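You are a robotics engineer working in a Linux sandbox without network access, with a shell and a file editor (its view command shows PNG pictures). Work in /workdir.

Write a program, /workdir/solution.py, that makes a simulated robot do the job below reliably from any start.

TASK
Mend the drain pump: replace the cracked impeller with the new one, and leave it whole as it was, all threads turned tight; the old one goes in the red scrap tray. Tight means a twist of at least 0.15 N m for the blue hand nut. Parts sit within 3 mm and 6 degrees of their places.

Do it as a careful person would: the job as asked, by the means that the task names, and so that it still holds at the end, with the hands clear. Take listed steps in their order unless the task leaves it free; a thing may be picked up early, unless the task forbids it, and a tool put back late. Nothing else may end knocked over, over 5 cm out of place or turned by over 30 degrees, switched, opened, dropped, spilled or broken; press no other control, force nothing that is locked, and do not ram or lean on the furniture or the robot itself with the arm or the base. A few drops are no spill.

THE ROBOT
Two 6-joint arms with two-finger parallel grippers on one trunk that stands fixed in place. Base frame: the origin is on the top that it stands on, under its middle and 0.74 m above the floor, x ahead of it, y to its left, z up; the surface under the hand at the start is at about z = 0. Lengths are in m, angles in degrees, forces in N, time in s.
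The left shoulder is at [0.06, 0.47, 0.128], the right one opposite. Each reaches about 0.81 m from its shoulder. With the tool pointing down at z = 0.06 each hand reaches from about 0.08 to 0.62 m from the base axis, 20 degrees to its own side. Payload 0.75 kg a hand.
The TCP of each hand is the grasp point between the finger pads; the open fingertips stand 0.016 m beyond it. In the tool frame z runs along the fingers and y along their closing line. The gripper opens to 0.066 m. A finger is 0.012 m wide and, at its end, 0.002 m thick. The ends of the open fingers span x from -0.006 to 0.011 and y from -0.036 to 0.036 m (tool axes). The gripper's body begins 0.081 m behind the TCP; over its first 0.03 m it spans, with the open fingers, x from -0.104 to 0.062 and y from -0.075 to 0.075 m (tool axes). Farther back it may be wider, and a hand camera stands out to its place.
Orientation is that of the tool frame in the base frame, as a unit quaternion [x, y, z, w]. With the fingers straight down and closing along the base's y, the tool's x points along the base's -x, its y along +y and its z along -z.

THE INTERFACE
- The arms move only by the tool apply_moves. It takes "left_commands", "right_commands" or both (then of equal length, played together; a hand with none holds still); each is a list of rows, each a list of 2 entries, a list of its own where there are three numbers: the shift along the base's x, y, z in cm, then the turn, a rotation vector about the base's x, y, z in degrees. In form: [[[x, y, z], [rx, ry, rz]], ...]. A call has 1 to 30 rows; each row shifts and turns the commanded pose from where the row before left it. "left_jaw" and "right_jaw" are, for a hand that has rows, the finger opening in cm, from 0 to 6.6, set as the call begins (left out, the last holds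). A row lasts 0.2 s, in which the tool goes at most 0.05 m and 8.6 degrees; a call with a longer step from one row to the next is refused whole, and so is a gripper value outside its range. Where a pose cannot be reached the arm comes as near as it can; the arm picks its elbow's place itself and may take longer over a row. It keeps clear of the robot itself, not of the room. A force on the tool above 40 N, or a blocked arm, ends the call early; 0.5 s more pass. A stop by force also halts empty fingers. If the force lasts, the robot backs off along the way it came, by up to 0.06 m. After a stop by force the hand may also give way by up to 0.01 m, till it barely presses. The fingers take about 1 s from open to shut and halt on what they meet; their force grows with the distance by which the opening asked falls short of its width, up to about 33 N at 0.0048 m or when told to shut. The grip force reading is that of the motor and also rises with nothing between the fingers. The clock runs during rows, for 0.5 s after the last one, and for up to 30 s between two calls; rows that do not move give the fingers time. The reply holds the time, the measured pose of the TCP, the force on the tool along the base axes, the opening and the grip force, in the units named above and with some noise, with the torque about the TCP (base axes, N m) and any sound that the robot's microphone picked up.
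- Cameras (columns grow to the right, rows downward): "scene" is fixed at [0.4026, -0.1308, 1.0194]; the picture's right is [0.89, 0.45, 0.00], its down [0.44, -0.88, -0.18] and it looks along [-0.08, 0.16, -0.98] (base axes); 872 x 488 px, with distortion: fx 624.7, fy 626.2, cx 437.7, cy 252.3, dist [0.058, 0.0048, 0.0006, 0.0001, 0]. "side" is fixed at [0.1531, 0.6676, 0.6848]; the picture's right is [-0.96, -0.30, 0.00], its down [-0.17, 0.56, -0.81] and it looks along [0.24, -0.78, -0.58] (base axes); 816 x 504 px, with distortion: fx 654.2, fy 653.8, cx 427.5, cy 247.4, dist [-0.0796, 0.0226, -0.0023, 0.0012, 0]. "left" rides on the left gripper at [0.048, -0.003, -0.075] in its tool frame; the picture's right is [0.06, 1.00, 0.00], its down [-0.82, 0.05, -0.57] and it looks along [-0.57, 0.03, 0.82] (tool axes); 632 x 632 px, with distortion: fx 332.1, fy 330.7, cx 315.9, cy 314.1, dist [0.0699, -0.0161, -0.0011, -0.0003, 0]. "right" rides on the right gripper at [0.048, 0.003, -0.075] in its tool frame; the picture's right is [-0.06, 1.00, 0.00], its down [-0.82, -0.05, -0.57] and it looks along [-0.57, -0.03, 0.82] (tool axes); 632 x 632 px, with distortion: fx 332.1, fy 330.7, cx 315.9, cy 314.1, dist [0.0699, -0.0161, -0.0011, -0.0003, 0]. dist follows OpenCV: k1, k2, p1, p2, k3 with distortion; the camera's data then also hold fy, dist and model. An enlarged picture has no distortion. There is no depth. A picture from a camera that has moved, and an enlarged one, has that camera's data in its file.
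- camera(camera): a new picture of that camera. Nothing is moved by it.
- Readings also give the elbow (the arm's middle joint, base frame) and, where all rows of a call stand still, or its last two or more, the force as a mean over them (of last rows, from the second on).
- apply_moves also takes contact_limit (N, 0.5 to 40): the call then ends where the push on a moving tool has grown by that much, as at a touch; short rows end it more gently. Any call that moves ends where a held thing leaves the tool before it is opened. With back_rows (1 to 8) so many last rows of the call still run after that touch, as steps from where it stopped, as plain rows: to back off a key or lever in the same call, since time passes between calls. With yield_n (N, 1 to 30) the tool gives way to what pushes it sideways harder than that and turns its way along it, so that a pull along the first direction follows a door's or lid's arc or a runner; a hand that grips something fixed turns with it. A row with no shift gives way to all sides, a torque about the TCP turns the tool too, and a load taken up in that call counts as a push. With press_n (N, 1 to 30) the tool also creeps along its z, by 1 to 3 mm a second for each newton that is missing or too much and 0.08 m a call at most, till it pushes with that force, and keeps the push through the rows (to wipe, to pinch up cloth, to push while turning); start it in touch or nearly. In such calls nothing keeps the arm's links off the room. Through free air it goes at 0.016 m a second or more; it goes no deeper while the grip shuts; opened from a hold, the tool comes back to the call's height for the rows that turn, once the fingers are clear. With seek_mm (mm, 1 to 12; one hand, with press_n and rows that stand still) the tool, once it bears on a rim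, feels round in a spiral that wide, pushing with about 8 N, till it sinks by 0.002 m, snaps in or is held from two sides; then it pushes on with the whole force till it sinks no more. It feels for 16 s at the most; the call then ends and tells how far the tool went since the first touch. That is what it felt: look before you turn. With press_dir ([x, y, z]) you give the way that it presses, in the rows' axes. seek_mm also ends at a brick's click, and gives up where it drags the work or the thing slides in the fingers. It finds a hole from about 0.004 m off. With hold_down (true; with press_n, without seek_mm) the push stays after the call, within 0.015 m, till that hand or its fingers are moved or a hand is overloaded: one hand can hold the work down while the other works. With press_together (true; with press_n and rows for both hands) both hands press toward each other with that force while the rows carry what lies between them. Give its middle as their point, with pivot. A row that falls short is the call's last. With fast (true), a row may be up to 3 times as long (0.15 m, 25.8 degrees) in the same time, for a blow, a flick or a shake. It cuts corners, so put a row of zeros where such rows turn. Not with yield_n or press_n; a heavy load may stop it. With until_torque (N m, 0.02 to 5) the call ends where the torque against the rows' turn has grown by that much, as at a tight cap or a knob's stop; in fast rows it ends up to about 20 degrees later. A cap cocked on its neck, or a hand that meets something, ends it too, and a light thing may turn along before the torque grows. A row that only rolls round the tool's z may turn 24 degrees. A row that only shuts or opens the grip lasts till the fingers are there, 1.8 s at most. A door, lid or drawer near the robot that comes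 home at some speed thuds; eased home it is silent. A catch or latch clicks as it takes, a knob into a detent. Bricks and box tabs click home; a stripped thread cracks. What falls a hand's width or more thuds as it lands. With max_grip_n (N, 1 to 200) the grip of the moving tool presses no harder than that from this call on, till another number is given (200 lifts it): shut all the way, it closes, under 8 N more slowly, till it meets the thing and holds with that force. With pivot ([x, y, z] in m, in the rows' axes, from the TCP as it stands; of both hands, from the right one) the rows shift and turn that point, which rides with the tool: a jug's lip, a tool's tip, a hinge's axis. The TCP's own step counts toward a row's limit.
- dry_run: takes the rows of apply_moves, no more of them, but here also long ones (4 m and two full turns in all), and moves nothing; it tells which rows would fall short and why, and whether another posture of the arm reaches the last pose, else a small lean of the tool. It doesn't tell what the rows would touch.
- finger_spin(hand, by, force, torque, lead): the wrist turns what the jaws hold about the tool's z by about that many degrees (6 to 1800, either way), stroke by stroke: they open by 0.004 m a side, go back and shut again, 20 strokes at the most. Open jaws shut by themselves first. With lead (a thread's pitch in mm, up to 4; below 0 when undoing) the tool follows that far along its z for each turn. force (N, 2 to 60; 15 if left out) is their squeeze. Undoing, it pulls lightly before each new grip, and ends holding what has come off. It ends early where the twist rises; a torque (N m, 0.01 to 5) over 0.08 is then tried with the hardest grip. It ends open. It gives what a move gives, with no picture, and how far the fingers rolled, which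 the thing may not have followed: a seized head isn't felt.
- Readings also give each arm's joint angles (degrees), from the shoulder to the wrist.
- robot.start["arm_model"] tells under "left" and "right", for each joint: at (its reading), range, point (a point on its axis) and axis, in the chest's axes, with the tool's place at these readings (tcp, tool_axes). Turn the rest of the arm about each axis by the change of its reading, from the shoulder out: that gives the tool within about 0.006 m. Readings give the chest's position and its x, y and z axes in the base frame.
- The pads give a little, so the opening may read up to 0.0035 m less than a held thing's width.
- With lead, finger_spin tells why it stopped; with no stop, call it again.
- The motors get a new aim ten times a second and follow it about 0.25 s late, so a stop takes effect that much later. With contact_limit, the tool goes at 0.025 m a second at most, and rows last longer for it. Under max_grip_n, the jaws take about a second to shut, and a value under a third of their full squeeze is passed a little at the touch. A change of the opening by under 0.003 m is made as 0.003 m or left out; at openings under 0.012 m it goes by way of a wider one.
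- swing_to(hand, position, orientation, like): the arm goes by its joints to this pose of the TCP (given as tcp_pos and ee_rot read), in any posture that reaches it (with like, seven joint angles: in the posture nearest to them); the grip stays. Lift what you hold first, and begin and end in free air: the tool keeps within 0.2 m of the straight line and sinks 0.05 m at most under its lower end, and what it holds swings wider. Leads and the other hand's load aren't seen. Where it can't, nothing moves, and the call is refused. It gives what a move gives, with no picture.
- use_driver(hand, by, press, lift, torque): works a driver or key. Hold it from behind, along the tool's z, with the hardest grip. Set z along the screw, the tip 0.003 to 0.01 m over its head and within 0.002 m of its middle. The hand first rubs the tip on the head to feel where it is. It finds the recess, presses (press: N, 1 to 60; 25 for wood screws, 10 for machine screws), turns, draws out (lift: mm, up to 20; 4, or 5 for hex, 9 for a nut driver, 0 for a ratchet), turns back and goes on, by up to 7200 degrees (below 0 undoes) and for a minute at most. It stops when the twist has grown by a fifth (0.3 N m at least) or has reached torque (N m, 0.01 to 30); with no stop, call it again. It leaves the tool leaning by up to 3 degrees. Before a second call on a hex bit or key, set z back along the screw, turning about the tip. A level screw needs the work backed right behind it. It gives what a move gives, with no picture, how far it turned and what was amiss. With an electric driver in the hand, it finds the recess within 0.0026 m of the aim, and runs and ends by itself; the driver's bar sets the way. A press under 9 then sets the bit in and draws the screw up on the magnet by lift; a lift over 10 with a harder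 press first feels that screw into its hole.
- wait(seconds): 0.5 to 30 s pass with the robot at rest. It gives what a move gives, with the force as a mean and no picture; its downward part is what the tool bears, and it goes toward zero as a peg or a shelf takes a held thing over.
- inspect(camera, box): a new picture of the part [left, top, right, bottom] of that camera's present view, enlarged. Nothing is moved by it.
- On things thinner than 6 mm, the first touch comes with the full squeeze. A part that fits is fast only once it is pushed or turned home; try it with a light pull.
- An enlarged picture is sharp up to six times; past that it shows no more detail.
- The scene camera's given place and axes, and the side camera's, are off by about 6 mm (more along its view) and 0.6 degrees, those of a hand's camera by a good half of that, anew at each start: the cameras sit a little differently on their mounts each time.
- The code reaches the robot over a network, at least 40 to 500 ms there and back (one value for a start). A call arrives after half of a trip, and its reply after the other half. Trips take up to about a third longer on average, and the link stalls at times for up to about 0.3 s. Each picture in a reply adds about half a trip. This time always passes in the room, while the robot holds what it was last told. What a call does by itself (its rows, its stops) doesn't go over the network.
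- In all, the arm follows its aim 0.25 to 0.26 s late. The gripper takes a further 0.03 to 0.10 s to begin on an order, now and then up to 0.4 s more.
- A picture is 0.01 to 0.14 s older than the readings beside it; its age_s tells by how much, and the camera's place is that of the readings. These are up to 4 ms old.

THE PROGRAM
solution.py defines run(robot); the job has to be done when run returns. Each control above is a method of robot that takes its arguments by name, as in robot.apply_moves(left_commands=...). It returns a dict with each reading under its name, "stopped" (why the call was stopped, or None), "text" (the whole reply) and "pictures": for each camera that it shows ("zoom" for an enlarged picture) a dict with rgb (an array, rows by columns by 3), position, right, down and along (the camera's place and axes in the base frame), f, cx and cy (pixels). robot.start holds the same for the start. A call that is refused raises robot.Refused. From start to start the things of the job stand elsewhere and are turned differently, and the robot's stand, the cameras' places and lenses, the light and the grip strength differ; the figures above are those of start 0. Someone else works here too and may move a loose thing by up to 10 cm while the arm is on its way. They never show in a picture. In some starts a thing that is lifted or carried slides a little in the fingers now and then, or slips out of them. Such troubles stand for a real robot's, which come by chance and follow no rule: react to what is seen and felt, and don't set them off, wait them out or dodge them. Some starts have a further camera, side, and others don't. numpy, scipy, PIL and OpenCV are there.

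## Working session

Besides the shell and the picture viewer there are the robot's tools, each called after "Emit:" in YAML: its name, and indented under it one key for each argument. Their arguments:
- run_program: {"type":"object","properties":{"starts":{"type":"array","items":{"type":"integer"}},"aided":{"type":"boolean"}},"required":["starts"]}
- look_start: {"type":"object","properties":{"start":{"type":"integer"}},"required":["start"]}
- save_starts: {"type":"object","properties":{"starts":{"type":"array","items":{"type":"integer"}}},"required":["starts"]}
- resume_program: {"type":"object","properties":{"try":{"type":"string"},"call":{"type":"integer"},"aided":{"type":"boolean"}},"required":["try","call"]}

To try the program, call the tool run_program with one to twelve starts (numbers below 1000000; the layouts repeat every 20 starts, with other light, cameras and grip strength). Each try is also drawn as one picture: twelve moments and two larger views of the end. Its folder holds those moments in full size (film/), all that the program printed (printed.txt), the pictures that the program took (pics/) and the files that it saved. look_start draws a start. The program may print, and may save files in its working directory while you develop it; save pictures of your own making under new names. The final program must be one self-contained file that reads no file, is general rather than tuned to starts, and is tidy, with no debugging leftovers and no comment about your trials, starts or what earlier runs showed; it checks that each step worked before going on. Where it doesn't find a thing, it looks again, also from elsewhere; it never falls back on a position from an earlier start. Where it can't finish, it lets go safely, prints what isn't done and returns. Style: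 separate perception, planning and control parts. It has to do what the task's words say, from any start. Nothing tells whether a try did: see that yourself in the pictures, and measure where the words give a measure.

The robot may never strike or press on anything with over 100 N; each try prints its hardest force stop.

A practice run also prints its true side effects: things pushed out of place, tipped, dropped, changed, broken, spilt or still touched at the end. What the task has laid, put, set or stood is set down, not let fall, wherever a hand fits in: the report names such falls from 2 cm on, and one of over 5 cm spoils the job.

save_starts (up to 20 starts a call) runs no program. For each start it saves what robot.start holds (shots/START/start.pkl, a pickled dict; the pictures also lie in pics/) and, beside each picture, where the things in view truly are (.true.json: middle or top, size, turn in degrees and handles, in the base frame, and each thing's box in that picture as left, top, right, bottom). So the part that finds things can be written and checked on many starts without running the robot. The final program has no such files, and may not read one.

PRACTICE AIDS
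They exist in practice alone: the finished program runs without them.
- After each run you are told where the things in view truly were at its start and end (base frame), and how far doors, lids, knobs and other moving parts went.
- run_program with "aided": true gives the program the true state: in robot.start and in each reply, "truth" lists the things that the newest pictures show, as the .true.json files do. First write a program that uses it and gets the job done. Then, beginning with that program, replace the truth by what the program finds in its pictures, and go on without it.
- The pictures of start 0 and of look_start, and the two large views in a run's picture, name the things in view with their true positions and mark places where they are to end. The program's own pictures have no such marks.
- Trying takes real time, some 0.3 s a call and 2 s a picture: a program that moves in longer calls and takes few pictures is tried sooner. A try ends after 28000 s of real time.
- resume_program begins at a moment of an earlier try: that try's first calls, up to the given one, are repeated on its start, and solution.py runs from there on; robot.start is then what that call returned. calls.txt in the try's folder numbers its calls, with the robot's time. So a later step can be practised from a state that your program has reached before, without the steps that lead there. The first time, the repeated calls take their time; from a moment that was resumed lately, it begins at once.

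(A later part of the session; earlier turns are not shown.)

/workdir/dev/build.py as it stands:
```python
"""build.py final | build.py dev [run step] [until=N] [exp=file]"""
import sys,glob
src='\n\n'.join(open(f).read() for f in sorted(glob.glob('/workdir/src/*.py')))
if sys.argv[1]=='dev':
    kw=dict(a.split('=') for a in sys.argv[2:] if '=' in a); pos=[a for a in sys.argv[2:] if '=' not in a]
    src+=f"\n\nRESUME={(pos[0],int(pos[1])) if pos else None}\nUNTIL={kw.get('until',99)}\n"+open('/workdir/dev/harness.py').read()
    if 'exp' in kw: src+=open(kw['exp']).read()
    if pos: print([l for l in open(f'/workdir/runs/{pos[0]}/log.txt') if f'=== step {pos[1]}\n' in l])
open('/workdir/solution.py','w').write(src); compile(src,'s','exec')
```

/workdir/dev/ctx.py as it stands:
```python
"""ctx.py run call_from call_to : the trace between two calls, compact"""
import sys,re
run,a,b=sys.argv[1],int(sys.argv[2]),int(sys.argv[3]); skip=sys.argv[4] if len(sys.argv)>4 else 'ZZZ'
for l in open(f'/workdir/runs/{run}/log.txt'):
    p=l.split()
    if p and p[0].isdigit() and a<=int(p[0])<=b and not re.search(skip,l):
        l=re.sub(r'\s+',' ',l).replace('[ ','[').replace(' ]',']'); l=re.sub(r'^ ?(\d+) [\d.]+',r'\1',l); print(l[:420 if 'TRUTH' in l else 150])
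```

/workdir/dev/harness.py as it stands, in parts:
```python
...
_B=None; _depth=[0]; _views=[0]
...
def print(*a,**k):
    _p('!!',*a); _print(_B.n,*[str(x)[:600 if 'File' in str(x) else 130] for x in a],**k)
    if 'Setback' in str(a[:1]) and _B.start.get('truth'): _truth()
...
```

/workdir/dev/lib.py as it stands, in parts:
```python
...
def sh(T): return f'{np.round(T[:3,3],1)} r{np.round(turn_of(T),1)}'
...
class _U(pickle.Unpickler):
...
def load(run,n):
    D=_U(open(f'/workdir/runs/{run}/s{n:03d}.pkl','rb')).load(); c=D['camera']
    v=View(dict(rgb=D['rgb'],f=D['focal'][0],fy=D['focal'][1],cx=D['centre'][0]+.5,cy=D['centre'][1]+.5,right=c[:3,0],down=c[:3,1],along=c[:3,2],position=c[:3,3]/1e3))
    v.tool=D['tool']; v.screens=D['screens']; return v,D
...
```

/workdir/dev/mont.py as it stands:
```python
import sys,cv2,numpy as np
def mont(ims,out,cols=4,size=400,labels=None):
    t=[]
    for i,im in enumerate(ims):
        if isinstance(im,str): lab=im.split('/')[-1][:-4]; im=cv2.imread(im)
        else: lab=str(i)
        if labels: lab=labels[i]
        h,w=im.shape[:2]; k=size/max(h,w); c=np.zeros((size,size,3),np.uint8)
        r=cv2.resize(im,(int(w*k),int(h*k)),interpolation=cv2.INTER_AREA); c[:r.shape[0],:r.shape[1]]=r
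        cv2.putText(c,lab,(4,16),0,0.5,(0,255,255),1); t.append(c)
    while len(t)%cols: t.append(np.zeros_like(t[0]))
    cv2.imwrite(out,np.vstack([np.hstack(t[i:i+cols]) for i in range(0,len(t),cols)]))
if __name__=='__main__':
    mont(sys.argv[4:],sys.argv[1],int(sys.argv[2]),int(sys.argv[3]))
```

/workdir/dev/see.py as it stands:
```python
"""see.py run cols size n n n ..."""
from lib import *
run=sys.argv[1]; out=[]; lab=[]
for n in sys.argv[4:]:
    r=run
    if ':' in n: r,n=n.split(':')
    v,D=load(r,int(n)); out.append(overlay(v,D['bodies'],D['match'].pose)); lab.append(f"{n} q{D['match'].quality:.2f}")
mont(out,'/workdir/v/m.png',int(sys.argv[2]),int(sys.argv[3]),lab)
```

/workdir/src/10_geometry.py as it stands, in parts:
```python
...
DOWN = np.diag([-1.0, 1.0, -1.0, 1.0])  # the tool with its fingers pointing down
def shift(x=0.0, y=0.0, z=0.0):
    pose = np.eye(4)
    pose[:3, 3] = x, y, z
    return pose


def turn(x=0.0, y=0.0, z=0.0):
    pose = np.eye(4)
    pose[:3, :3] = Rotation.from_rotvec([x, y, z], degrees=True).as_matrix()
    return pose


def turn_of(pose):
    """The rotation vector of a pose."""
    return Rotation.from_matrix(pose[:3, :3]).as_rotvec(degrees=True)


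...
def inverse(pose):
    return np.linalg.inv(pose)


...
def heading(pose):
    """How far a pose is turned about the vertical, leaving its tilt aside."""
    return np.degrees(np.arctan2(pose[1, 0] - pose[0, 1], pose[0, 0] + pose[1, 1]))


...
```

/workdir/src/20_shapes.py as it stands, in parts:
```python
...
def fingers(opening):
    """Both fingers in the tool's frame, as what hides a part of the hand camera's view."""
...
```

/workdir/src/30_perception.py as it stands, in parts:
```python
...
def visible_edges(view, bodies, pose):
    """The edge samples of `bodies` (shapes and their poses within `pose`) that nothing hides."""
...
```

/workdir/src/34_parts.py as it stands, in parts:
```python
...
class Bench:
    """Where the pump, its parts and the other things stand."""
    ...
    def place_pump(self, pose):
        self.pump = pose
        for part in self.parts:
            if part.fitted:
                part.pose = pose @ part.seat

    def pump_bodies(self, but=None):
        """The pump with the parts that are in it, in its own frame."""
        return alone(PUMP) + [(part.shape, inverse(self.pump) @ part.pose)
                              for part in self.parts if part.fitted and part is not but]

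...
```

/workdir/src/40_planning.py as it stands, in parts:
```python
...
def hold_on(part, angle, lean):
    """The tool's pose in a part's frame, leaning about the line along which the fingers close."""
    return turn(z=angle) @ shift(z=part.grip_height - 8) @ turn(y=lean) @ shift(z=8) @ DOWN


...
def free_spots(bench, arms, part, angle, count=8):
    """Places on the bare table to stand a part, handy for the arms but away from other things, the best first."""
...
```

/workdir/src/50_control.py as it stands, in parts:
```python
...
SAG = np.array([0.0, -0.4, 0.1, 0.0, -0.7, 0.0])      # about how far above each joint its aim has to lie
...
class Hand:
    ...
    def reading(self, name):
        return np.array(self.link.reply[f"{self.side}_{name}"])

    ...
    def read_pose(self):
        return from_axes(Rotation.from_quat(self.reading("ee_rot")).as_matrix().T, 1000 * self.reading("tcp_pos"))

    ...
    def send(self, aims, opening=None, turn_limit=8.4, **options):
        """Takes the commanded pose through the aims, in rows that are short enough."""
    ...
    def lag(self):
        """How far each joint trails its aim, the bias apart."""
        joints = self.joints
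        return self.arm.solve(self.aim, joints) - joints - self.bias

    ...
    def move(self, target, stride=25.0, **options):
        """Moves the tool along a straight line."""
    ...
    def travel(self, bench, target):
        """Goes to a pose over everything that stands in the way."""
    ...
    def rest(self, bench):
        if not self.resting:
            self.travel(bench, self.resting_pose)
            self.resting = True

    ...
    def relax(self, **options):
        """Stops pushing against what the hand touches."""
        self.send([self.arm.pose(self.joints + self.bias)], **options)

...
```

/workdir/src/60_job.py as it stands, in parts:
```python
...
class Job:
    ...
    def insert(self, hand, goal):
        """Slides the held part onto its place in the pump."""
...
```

```bash
cd /workdir; cat > dev/t52.py <<'E'
import sys; sys.path.insert(0,'/workdir/dev')
from lib import *
import lib
def job(run,i): return lib._U(open(f'/workdir/runs/{run}/job{i}.pkl','rb')).load()[0]
if __name__=='__main__':
    import __main__
    for i in (2,3,4):
        j=job('027_start54',i); b=j.bench
        print(i,sh(b.leaflet[1]),np.ptp(b.leaflet[0].corners[:,1]),[sh(s) for s in free_spots(b,[j.hands[0].arm],b.cover,0)][:3])
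    ims=[cv2.cvtColor((job('027_start54',i).bench.bare*255).astype(np.uint8)[::-1,::-1],8) for i in (2,3,4)]
    cv2.imwrite('/workdir/v/m.png',np.hstack(ims))
E
python3 dev/t52.py
```

```text
2 [425.  61.   0.] r[ 0.   0.  12.5] 465.8557442190741 []
3 [423.  66.   0.] r[ 0.  0. 12.] 463.05205483086513 []
4 [423.  66.   0.] r[ 0.  0. 12.] 463.05205483086513 []
```

View /workdir/v/m.png

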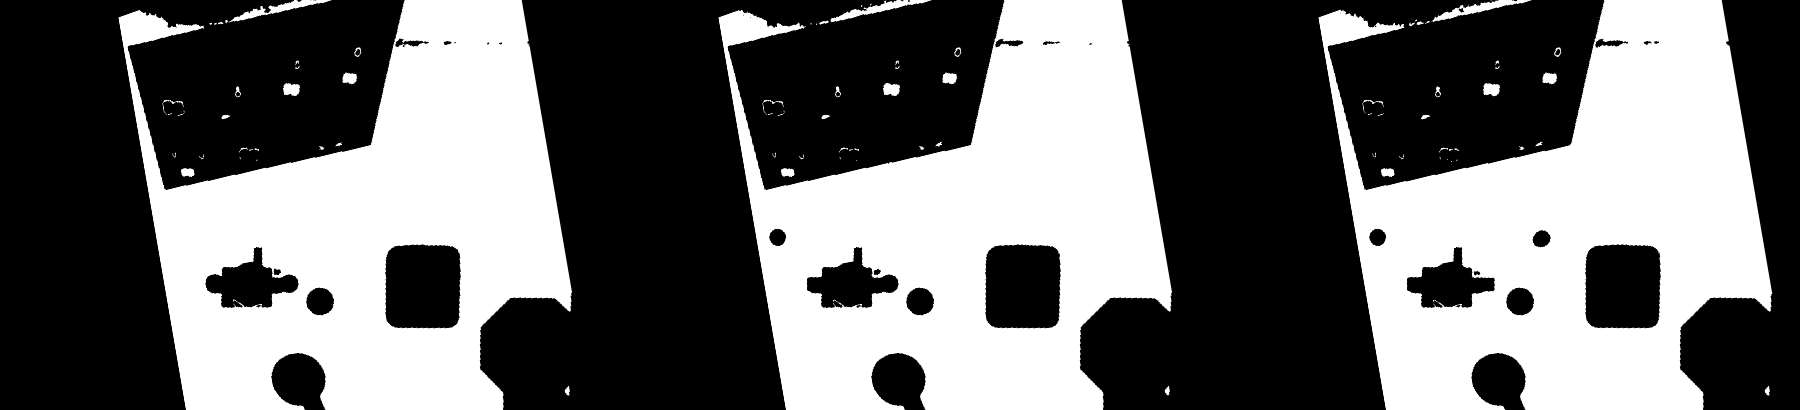

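```bash
cd /workdir; cat > dev/t53.py <<'E'
import sys; sys.path.insert(0,'/workdir/dev')
from lib import *
v,D=load('027_start54',68); eye=inverse(v.tool)@v.camera
b=Bench(); b.place_pump(np.eye(4))
for p in b.nuts+[b.cover]: p.fitted=False
part=b.cover
print('lean',list(range(0,360,15)))
for lean in (-32,-24,-16,-8,0,8,16,24,32):
    row=[]
    for a in range(0,360,15):
        n=[]
        for z in (133,121,94):
            P=shift(z=z); T=P@hold_on(part,a,lean); v.camera=T@eye; v.screens=[(fingers(26),T),(part.shape,P)]
            n.append(len(visible_edges(v,b.pump_bodies(),np.eye(4))))
        row.append(min(n))
    print(f'{lean:3d}',' '.join(f'{x:3d}' for x in row))
print(sh(hold_on(part,0,24)))
E
python3 dev/t53.py; for f in runs/027_start*/log.txt; do awk '/=== step 8/{f=1} /=== step 9/{f=0} f' $f | grep "plan (\|PUMP" | sed -E 's/ +/ /g; s/.*plan .(.{7}).*->.*\] lean/\1 /; s/.*q=/q/; s/ d \[.*//' | tr '\n' ' ' | cut -c1-200; echo; done
```

```text
lean [0, 15, 30, 45, 60, 75, 90, 105, 120, 135, 150, 165, 180, 195, 210, 225, 240, 255, 270, 285, 300, 315, 330, 345]
-32   0   0   0   0   0   0   0   0   0   0   0   0   0   0   0   0   0   0   0   0   0   0   0   0
-24   0   0   0   0   0   0   0   0   0   0   0   0   0   0   0   0   0   0   0   0   0   0   0   0
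-16   0   0   0   0   0   0   0   0   0   0   0   0   0   0   0   0   0   0   0   0   0   0   0   0
 -8   0   0   0   0   0   0   0   0   0   0   0   0   0   0   0   0   0   0   0   0   0   0   0   0
  0   0   0   0   0   0   0   0   0   0   0   0   0   0   0   0   0   0   0   0   0   0   0   0   0
  8   0   0   0   0   0   0   0   0   0   0   0   0   0   0   0   0   0   0   0   0   0   0   0   0
 16   0   0   0   0   0   0   0   0   0   0   0   0   0   0   0   0   0   0   0   0   0   0   0   0
 24   0   0   0   0   0   0   0   0   0   0   0   0   0   0   0   0   0   0   0   0   0   0   0   0
 32   0   0   0   0   0   0   0   0   0   0   0   0   0   0   0   0   0   0   0   0   0   0   0   0
[ 3.3  0.  54.3] r[  -0. -156.   -0.]
'left', [0. 0.] yaw-0') q0.93 n=297 q0.96 n=303 q0.97 n=280 q0.98 n=394 q0.97 n=405 

'left', [0. 0.] yaw0') q0.94 n=340 q0.97 n=327 q0.97 n=339 q0.98 n=356 

'left', [0. 0.] yaw1') q0.93 n=332 q0.94 n=307 q0.96 n=405 q0.95 n=425 

'left', [0. 0.] yaw-0') q0.96 n=348 q0.96 n=351 q0.95 n=422 q0.96 n=392 

'right' [6.9 4. ] yaw30') q0.96 n=334 q0.96 n=302 q0.96 n=283 q0.97 n=283 

'left', [0. 0.] yaw1') q0.98 n=228 q0.98 n=225 q0.97 n=237 q0.96 n=282 q0.93 n=372 

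'left', [0. 0.] yaw1') q0.95 n=284 q0.96 n=308 q0.97 n=330 q0.94 n=378 

'left', [0. 0.] yaw0') q0.93 n=282 q0.94 n=266 q0.94 n=393 q0.95 n=404 

'left', [0. 0.] yaw0') q0.94 n=887 'left', [0. 0.] yaw1') q0.91 n=237 q0.82 n=226 q0.91 n=199 q0.96 n=218 q0.95 n=309 q0.96 n=364 

'right' [16.4 16.6] yaw45') q0.00 n=0 q0.12 n=21 'right' [16.2 16.8] yaw46') q0.91 n=700 q0.00 n=0 q0.10 n=158 'right' [16. 17.] yaw47') q0.90 n=696 q0.00 n=0 q0.73 n=21 q1.00 n=20 q0.95 n=27 q0.95 n=

'left', [0. 0.] yaw-0') q0.98 n=311 q0.96 n=321 q0.96 n=309 q0.99 n=312 q0.99 n=303 

'left', [0. 0.] yaw-0') q0.95 n=338 q0.95 n=324 q0.97 n=318 q0.97 n=320 q0.98 n=323 q0.97 n=334 
```

```bash
cd /workdir; sed -i "s/start54',68/start54',69/" dev/t53.py; python3 dev/t53.py
```

```text
lean [0, 15, 30, 45, 60, 75, 90, 105, 120, 135, 150, 165, 180, 195, 210, 225, 240, 255, 270, 285, 300, 315, 330, 345]
-32  73  54  39  11   1   2   3   2   0   1  18  45  73  54  39  11   1   2   3   2   2   1  18  45
-24 143 136  66  31  25  13  20  17   3  14  34  83 142 136  54  15  12  13  20  18   7  13  33  88
-16 246 215 134  88  33  41  68  57  20  16 104 186 230 192  86  56  30  41  66  53  22  37 113 187
 -8 325 304 243 172  54  71  67  60  40  56 166 217 273 235 182 131  39  58  59  68  51  70 214 269
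  0 231 230 209 128  76  73  31  28  61  89 125 160 182 181 177 113  66  64  31  28  69 100 137 200
  8  69  65  64  61  65  50  19  20  19  67  65  78  69  65  64  61  65  50  19  20  19  67  65  77
 16  47  43  23  29  34   3   2   0   1   3   5  32  47  43  23  29  34   3   2   0   1   3   5  32
 24   0   0   0   0   0   0   0   0   0   0   0   0   0   0   0   0   0   0   0   0   0   0   0   0
 32   0   0   0   0   0   0   0   0   0   0   0   0   0   0   0   0   0   0   0   0   0   0   0   0
[ 3.3  0.  54.3] r[  -0. -156.   -0.]
```

```bash
cd /workdir; python3 dev/ctx.py 027_start42 606 607; python3 dev/ctx.py 027_start42 372 379 | cut -c1-200; n=$(python3 dev/ctx.py 027_start42 607 607 | grep -o "search#[0-9]* SIEVE" | grep -o "[0-9]*"); m=$(python3 dev/ctx.py 027_start42 379 379 | grep -o "search#[0-9]* IMP" | grep -o "[0-9]*" | tail -1); python3 dev/see.py 027_start42 3 500 103 $n $m
```

```text
606 > check_seated left w=48.9 sieve 
607 search#118 PUMP 2 q=0.91 n=650 d [0.1 0.5 0.1] [0. 0. -0.1] at [278.6 53.2 0.1] 
607 corr [0.1 0.8 -3.] [1.5 -2.7 -0.] 1.2 at [275.5 49.5 133.3] lean[0.5 0.7] yaw-0 
607 search#119 SIEVE 1 q=0.76 n=127 d [-1.8 0.1 4.4] [0.9 -0.5 -0.] at [276.8 52.3 93.4] 
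607 !! Setback: the sieve doesn't sit on its place. 
372 step miss [-4.9 -2. 0.6] z 38.3 F [-0.5 -1.1 1.8] 
373 step miss [-3.3 -0.6 1.5] z 36.3 F [0.4 0.1 2.6] 
374 step miss [-3.8 -0.2 1.6] z 33.4 F [0.8 0.9 1.7] 
375 step miss [-3.9 -0.4 3.] z 31.9 F [0.1 1.4 10.9] 
375 > let_go 
379 search#52 IMPELLER 1 q=0.15 n=227 d [-3.7 7.3 -0.4] [-0.4 -0. -1.] at [266.4 -282.4 3.9] 
379 search#53 IMPELLER 1 q=0.16 n=226 d [-2. 6.6 1.8] [-0.2 -0.2 22.3] at [268. -283.1 -2.] 
379 !! Setback: the cracked impeller isn't where it was. 
```

View /workdir/v/m.png

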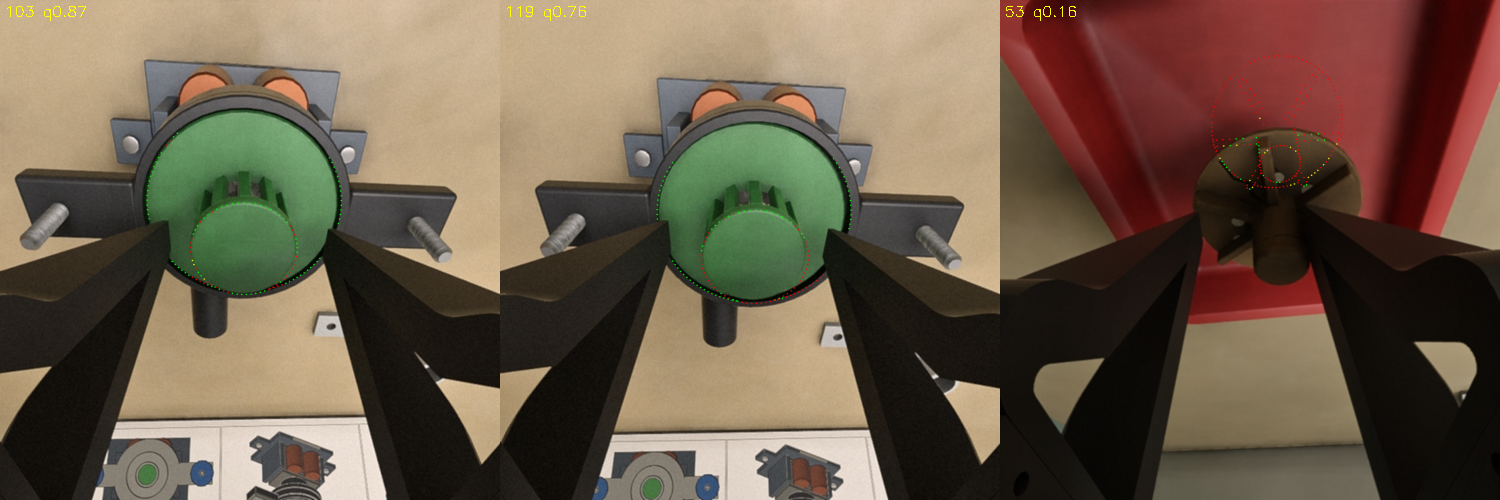

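```bash
cd /workdir; python3 dev/ctx.py 027_start42 345 420 'corr' | cut -c1-330 | head -48
```

```text
348 settle miss [0.8 -1.2 2.2] [-0.2 0.3 -0.2] 
350 search#47 PUMP 2 q=0.74 n=711 d [0.3 -0.5 -0.2] [-0.1 0. -0.2] at [278.9 52.2 -0.2] 
350 search#48 PUMP 2 q=0.74 n=710 d [-5.4 6. 4.5] [2.9 3. 7.8] at [278.8 52.2 -0.2] 
356 settle miss [-0.9 -1.4 1.2] [-0.5 0.2 -0.1] 
359 step miss [-0.3 0.5 3.1] z 116.9 F [-0.8 2.4 -5.4] 
360 step miss [-0.2 0.5 -0.8] z 118.6 F [0.1 3.5 -6.5] 
361 step miss [0.1 0.6 3.3] z 128.4 F [-1.9 -2.3 -4.3] 
362 step miss [0.2 -0.5 1.7] z 132.4 F [0.6 0.4 -3.] 
363 step miss [-0.3 -1.2 -3.8] z 132.6 F [1. -0.3 -3.8] 
364 search#49 IMPELLER 1 q=0.64 n=129 d [-0.2 -0.7 -2.] [-0.2 1.7 -6.4] at [3.5 -0.7 28.2] 
364 search#50 IMPELLER 1 q=0.65 n=127 d [12.1 -0.7 7.4] [1.3 35.4 -6.6] at [4.1 -0.7 28.4] 
364 > set_down right w=13.8 
366 travel right [271.7 -287.3 76.] lean[20.5 -0.8] yaw-7 miss [-4.7 -4.7 -0.2] bias [0.5 -0. 2.3 -2.5 -3.2 2.5] 
367 search#51 IMPELLER 1 q=0.66 n=134 d [0.6 -0.1 -1.1] [-0.2 -0.9 -1.] at [4.7 -0.1 27.3] 
368 step miss [-5.6 -4.9 -2.8] z 64.1 F [-4.4 -4. -0.4] 
369 step miss [-2.4 -1.4 0.6] z 58.6 F [1. 0.9 3.6] 
370 step miss [-4.9 -3.2 -0.8] z 48.4 F [0.6 -0.3 3.7] 
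371 step miss [-5.2 -3.9 0.4] z 40.7 F [1.1 0.7 4.1] 
372 step miss [-4.9 -2. 0.6] z 38.3 F [-0.5 -1.1 1.8] 
373 step miss [-3.3 -0.6 1.5] z 36.3 F [0.4 0.1 2.6] 
374 step miss [-3.8 -0.2 1.6] z 33.4 F [0.8 0.9 1.7] 
375 step miss [-3.9 -0.4 3.] z 31.9 F [0.1 1.4 10.9] 
375 > let_go 
379 search#52 IMPELLER 1 q=0.15 n=227 d [-3.7 7.3 -0.4] [-0.4 -0. -1.] at [266.4 -282.4 3.9] 
379 search#53 IMPELLER 1 q=0.16 n=226 d [-2. 6.6 1.8] [-0.2 -0.2 22.3] at [268. -283.1 -2.] 
379 !! Setback: the cracked impeller isn't where it was. 
380 TRUTH [('impeller', [97, -111, 14], 160.0, 0), ('ff sieve', [203, 238, 15], -91.0, 0), ('mp cover', [422, 198, 27], -91.0, 0), ('hand nut', [103, 138, 13], -106.0, 0), ('hand nut', [266, -107, 13], 102.0, 90), ('rap tray', [280, -290, 18], -90.0, 0)] 
380 > free_hands 
383 > scrap cracked impeller 
383 > take_stock 
385 travel right [290.3 -470. 300.] lean[0. 0.] yaw0 miss [-0.4 -1.3 1.9] bias [-1.3 -1.5 2.4 0.7 -3. -1.1] 
386 > fetch cracked impeller 
386 > reach_for cracked impeller 
386 > search_for cracked impeller 
387 > finds_at cracked impeller 
387 > align right w=42.9 
387 > look_from_near right w=42.9 
389 travel right [242.1 9.2 195.] lean[0. 0.] yaw0 miss [1.5 3.4 8.2] bias [0.9 -2.9 2.6 -1.1 -3.2 0.6] 
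390 search#54 PUMP 1 q=0.85 n=787 d [-2.3 3.7 0.2] [0.4 0.2 0.4] at [276.2 56.4 0.2] 
390 > look_from_near right w=42.9 
392 travel right [246. -280. 110.] lean[0. 0.] yaw0 miss [-0.8 -3.5 -3.8] bias [-0.1 -0.8 2.1 -0.7 -3.2 0.2] 
393 search#55 IMPELLER 1 q=0.80 n=231 d [2.4 1.1 7.6] [-0.6 -2.8 33.] at [274.4 -282.9 2.6] 
393 search#56 IMPELLER 1 q=0.80 n=231 d [2.4 1.1 -2.4] [-0.6 -2.8 33.] at [274.4 -282.9 2.6] 
393 search#57 IMPELLER 1 q=0.73 n=44 d [9.2 0.6 -13.5] [0.6 0.9 -15.3] at [271.8 -283.4 5.5] 
393 search#58 IMPELLER 1 q=0.82 n=43 d [7.5 1.5 -20.3] [21.3 1.4 -18.] at [270.1 -282.5 8.8] 
393 plan ('right', '[274.4 -282.9 29.6] lean[0. 0.] yaw0', '->', '[280. -290. 30.] lean[0. 0.] yaw-3') 
395 travel right [274.4 -282.9 74.6] lean[0. 0.] yaw0 miss [0.1 -1.6 3.6] bias [-0. -1.1 2.3 -0.5 -3.2 0.2] 
397 search#59 IMPELLER 1 q=0.83 n=225 d [-1.6 -0.4 4.4] [0.1 -2.3 -0.2] at [272.8 -283.3 7.1] 
```

```bash
cd /workdir; cat > dev/e_swing.py <<'E'
def experiment(job):
    np.set_printoptions(precision=2); b=job.bench
    def wobble(h,tag):
        rows=[]; 
        for way in (1,-1,-1,1):
            for k in range(4):
                h.send([h.aim@turn(z=20*way),h.aim@turn(z=40*way)],turn_limit=23.5)
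                a=np.radians(heading(h.aim@DOWN)); e=turn_of(h.read_pose@inverse(h.aim))[:2]; rows.append((a,*e,h.read_pose[2,3]))
        r=np.array(rows); z=r[:,1]+1j*r[:,2]; A=np.c_[np.ones(len(z)),np.exp(1j*r[:,0])]; x=np.linalg.lstsq(A,z,rcond=None)[0]
        print(h.side,tag,'const',np.round(x[0],2),'turning',np.round(x[1],2),'z range',np.ptp(r[:,3]).round(1))
    def swing(h):
        R=h.resting_pose; t=_B.t
        h.link.reply=_B.swing_to(hand=h.side,position=(R[:3,3]/1e3).tolist(),orientation=Rotation.from_matrix(R[:3,:3]).as_quat().tolist(),like=h.reading('joint angles').tolist()); h.aim=R; h.bias=SAG
        print('swing',round(_B.t-t,1),'s lag',h.lag()+h.bias)
    for h in job.hands:
        h.rest(b); h.relax(); wobble(h,'start')
        swing(h); wobble(h,'swung')
        h.move(shift(30,10,-30)@turn(2,3,4)@h.pose); swing(h); wobble(h,'swung2')
        for T in (shift(280,np.sign(h.arm.shoulder[1])*100,300)@DOWN,h.resting_pose):
            h.travel(b,T); print('bias',h.bias)
E
python3 dev/build.py dev exp=dev/e_swing.py
```

```text
(no output)
```

Emit:
run_program:
  starts: [57,40]
  aided: true

```text
start 57: the program ran to its end; ended at 134 s after 116 calls; force stops 0; side effects: none; picture: runs/029_start57/film.png
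truly, at the start (base frame, m): new impeller middle [0.305, -0.084, 0.014], turned -148.0 degrees; fluff sieve middle [0.23, 0.1, 0.103], turned -90.0 degrees; pump cover middle [0.23, 0.1, 0.121], turned -90.0 degrees; blue hand nut middle [0.23, 0.166, 0.113], turned -90.0 degrees; blue hand nut middle [0.23, 0.034, 0.113], turned -90.0 degrees; red scrap tray top [0.23, -0.24, 0.003], turned -90.0 degrees; red scrap tray middle [0.23, -0.24, 0.018], turned -90.0 degrees; leaflet middle [0.549, 0.016, 0.133], turned -72.0 degrees
truly, at the end (base frame, m): new impeller middle [0.305, -0.084, 0.014], turned -148.0 degrees; fluff sieve middle [0.23, 0.1, 0.103], turned -90.0 degrees; pump cover middle [0.23, 0.1, 0.121], turned -90.0 degrees; blue hand nut middle [0.23, 0.166, 0.113], turned -90.0 degrees; blue hand nut middle [0.23, 0.034, 0.113], turned -90.0 degrees; red scrap tray top [0.23, -0.24, 0.003], turned -90.0 degrees; red scrap tray middle [0.23, -0.24, 0.018], turned -90.0 degrees
19 left start const (0.02+0.45j) turning (-0.2-0.21j) z range 2.1
20 swing 0.9 s lag [ 0.08  0.09 -0.72  0.12  0.17 -0.01]
36 left swung const (0.11+0.35j) turning (-0.01-0.03j) z range 1.1
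38 swing 0.9 s lag [ 0.22 -1.3  -1.11  0.24  0.47 -0.07]
54 left swung2 const (0.03+1.5j) turning (-0.09-0.03j) z range 3.5
56 bias [ 0.15 -1.04 -0.85 -0.13 -0.    0.22]
58 bias [-0.11 -0.54 -0.08  0.01 -0.13 -0.05]
77 right start const (0.06+0.7j) turning (0.37-0.34j) z range 0.8
78 swing 0.8 s lag [ 0.32 -0.63 -0.27 -0.23  0.1   0.26]
94 right swung const (0.05+0.8j) turning (-0.01-0.03j) z range 0.4
96 swing 1.1 s lag [-0.12 -1.22 -0.1  -0.24  0.52  0.05]
112 right swung2 const (-0.01+1.17j) turning (0.04+0.02j) z range 0.8
114 bias [ 0.09 -1.39 -0.24  0.   -0.17  0.21]
116 bias [-0.1  -0.43 -0.28 -0.16  0.12 -0.1 ]

start 40: the program ran to its end; ended at 126 s after 116 calls; force stops 0; side effects: none; picture: runs/029_start40/film.png
truly, at the start (base frame, m): new impeller middle [0.47, -0.011, 0.014], turned -56.0 degrees; fluff sieve middle [0.33, 0.05, 0.103], turned -90.0 degrees; pump cover middle [0.33, 0.05, 0.121], turned -90.0 degrees; blue hand nut middle [0.33, 0.116, 0.113], turned -90.0 degrees; blue hand nut middle [0.33, -0.016, 0.113], turned -90.0 degrees; red scrap tray top [0.441, -0.142, 0.003], turned -90.0 degrees; red scrap tray middle [0.441, -0.142, 0.018], turned -90.0 degrees
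truly, at the end (base frame, m): new impeller middle [0.47, -0.011, 0.014], turned -56.0 degrees; fluff sieve middle [0.33, 0.05, 0.103], turned -90.0 degrees; pump cover middle [0.33, 0.05, 0.121], turned -90.0 degrees; blue hand nut middle [0.33, 0.116, 0.113], turned -90.0 degrees; blue hand nut middle [0.33, -0.016, 0.113], turned -90.0 degrees; red scrap tray top [0.441, -0.142, 0.003], turned -90.0 degrees
19 left start const (0.04+0.7j) turning (-0.19-0.17j) z range 0.6
20 swing 0.8 s lag [-0.02 -0.47 -0.53  0.23  0.32 -0.31]
36 left swung const (0.01+0.87j) turning (-0.01-0.01j) z range 0.8
38 swing 0.9 s lag [ 0.3  -1.21 -1.11  0.12  0.48 -0.37]
54 left swung2 const (0.08+1.51j) turning (-0.13-0.01j) z range 2.8
56 bias [-0.26 -1.41  0.11 -0.07 -0.56 -0.19]
58 bias [ 0.15 -0.39 -0.47 -0.17  0.31  0.22]
77 right start const (0.06+0.86j) turning (0.36-0.19j) z range 1.6
78 swing 0.7 s lag [ 0.25 -0.48  0.01 -0.23  0.02 -0.04]
94 right swung const (0.04+0.67j) turning (-0.01-0.04j) z range 0.8
96 swing 1.1 s lag [-0.2  -1.54  0.09 -0.23  0.3   0.32]
112 right swung2 const (0.03+1.28j) turning (-0.01-0.02j) z range 0.7
114 bias [ 0.05 -1.31 -0.22 -0.11 -0.28  0.18]
116 bias [-0.2  -0.54 -0.31 -0.12  0.11 -0.29]
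```

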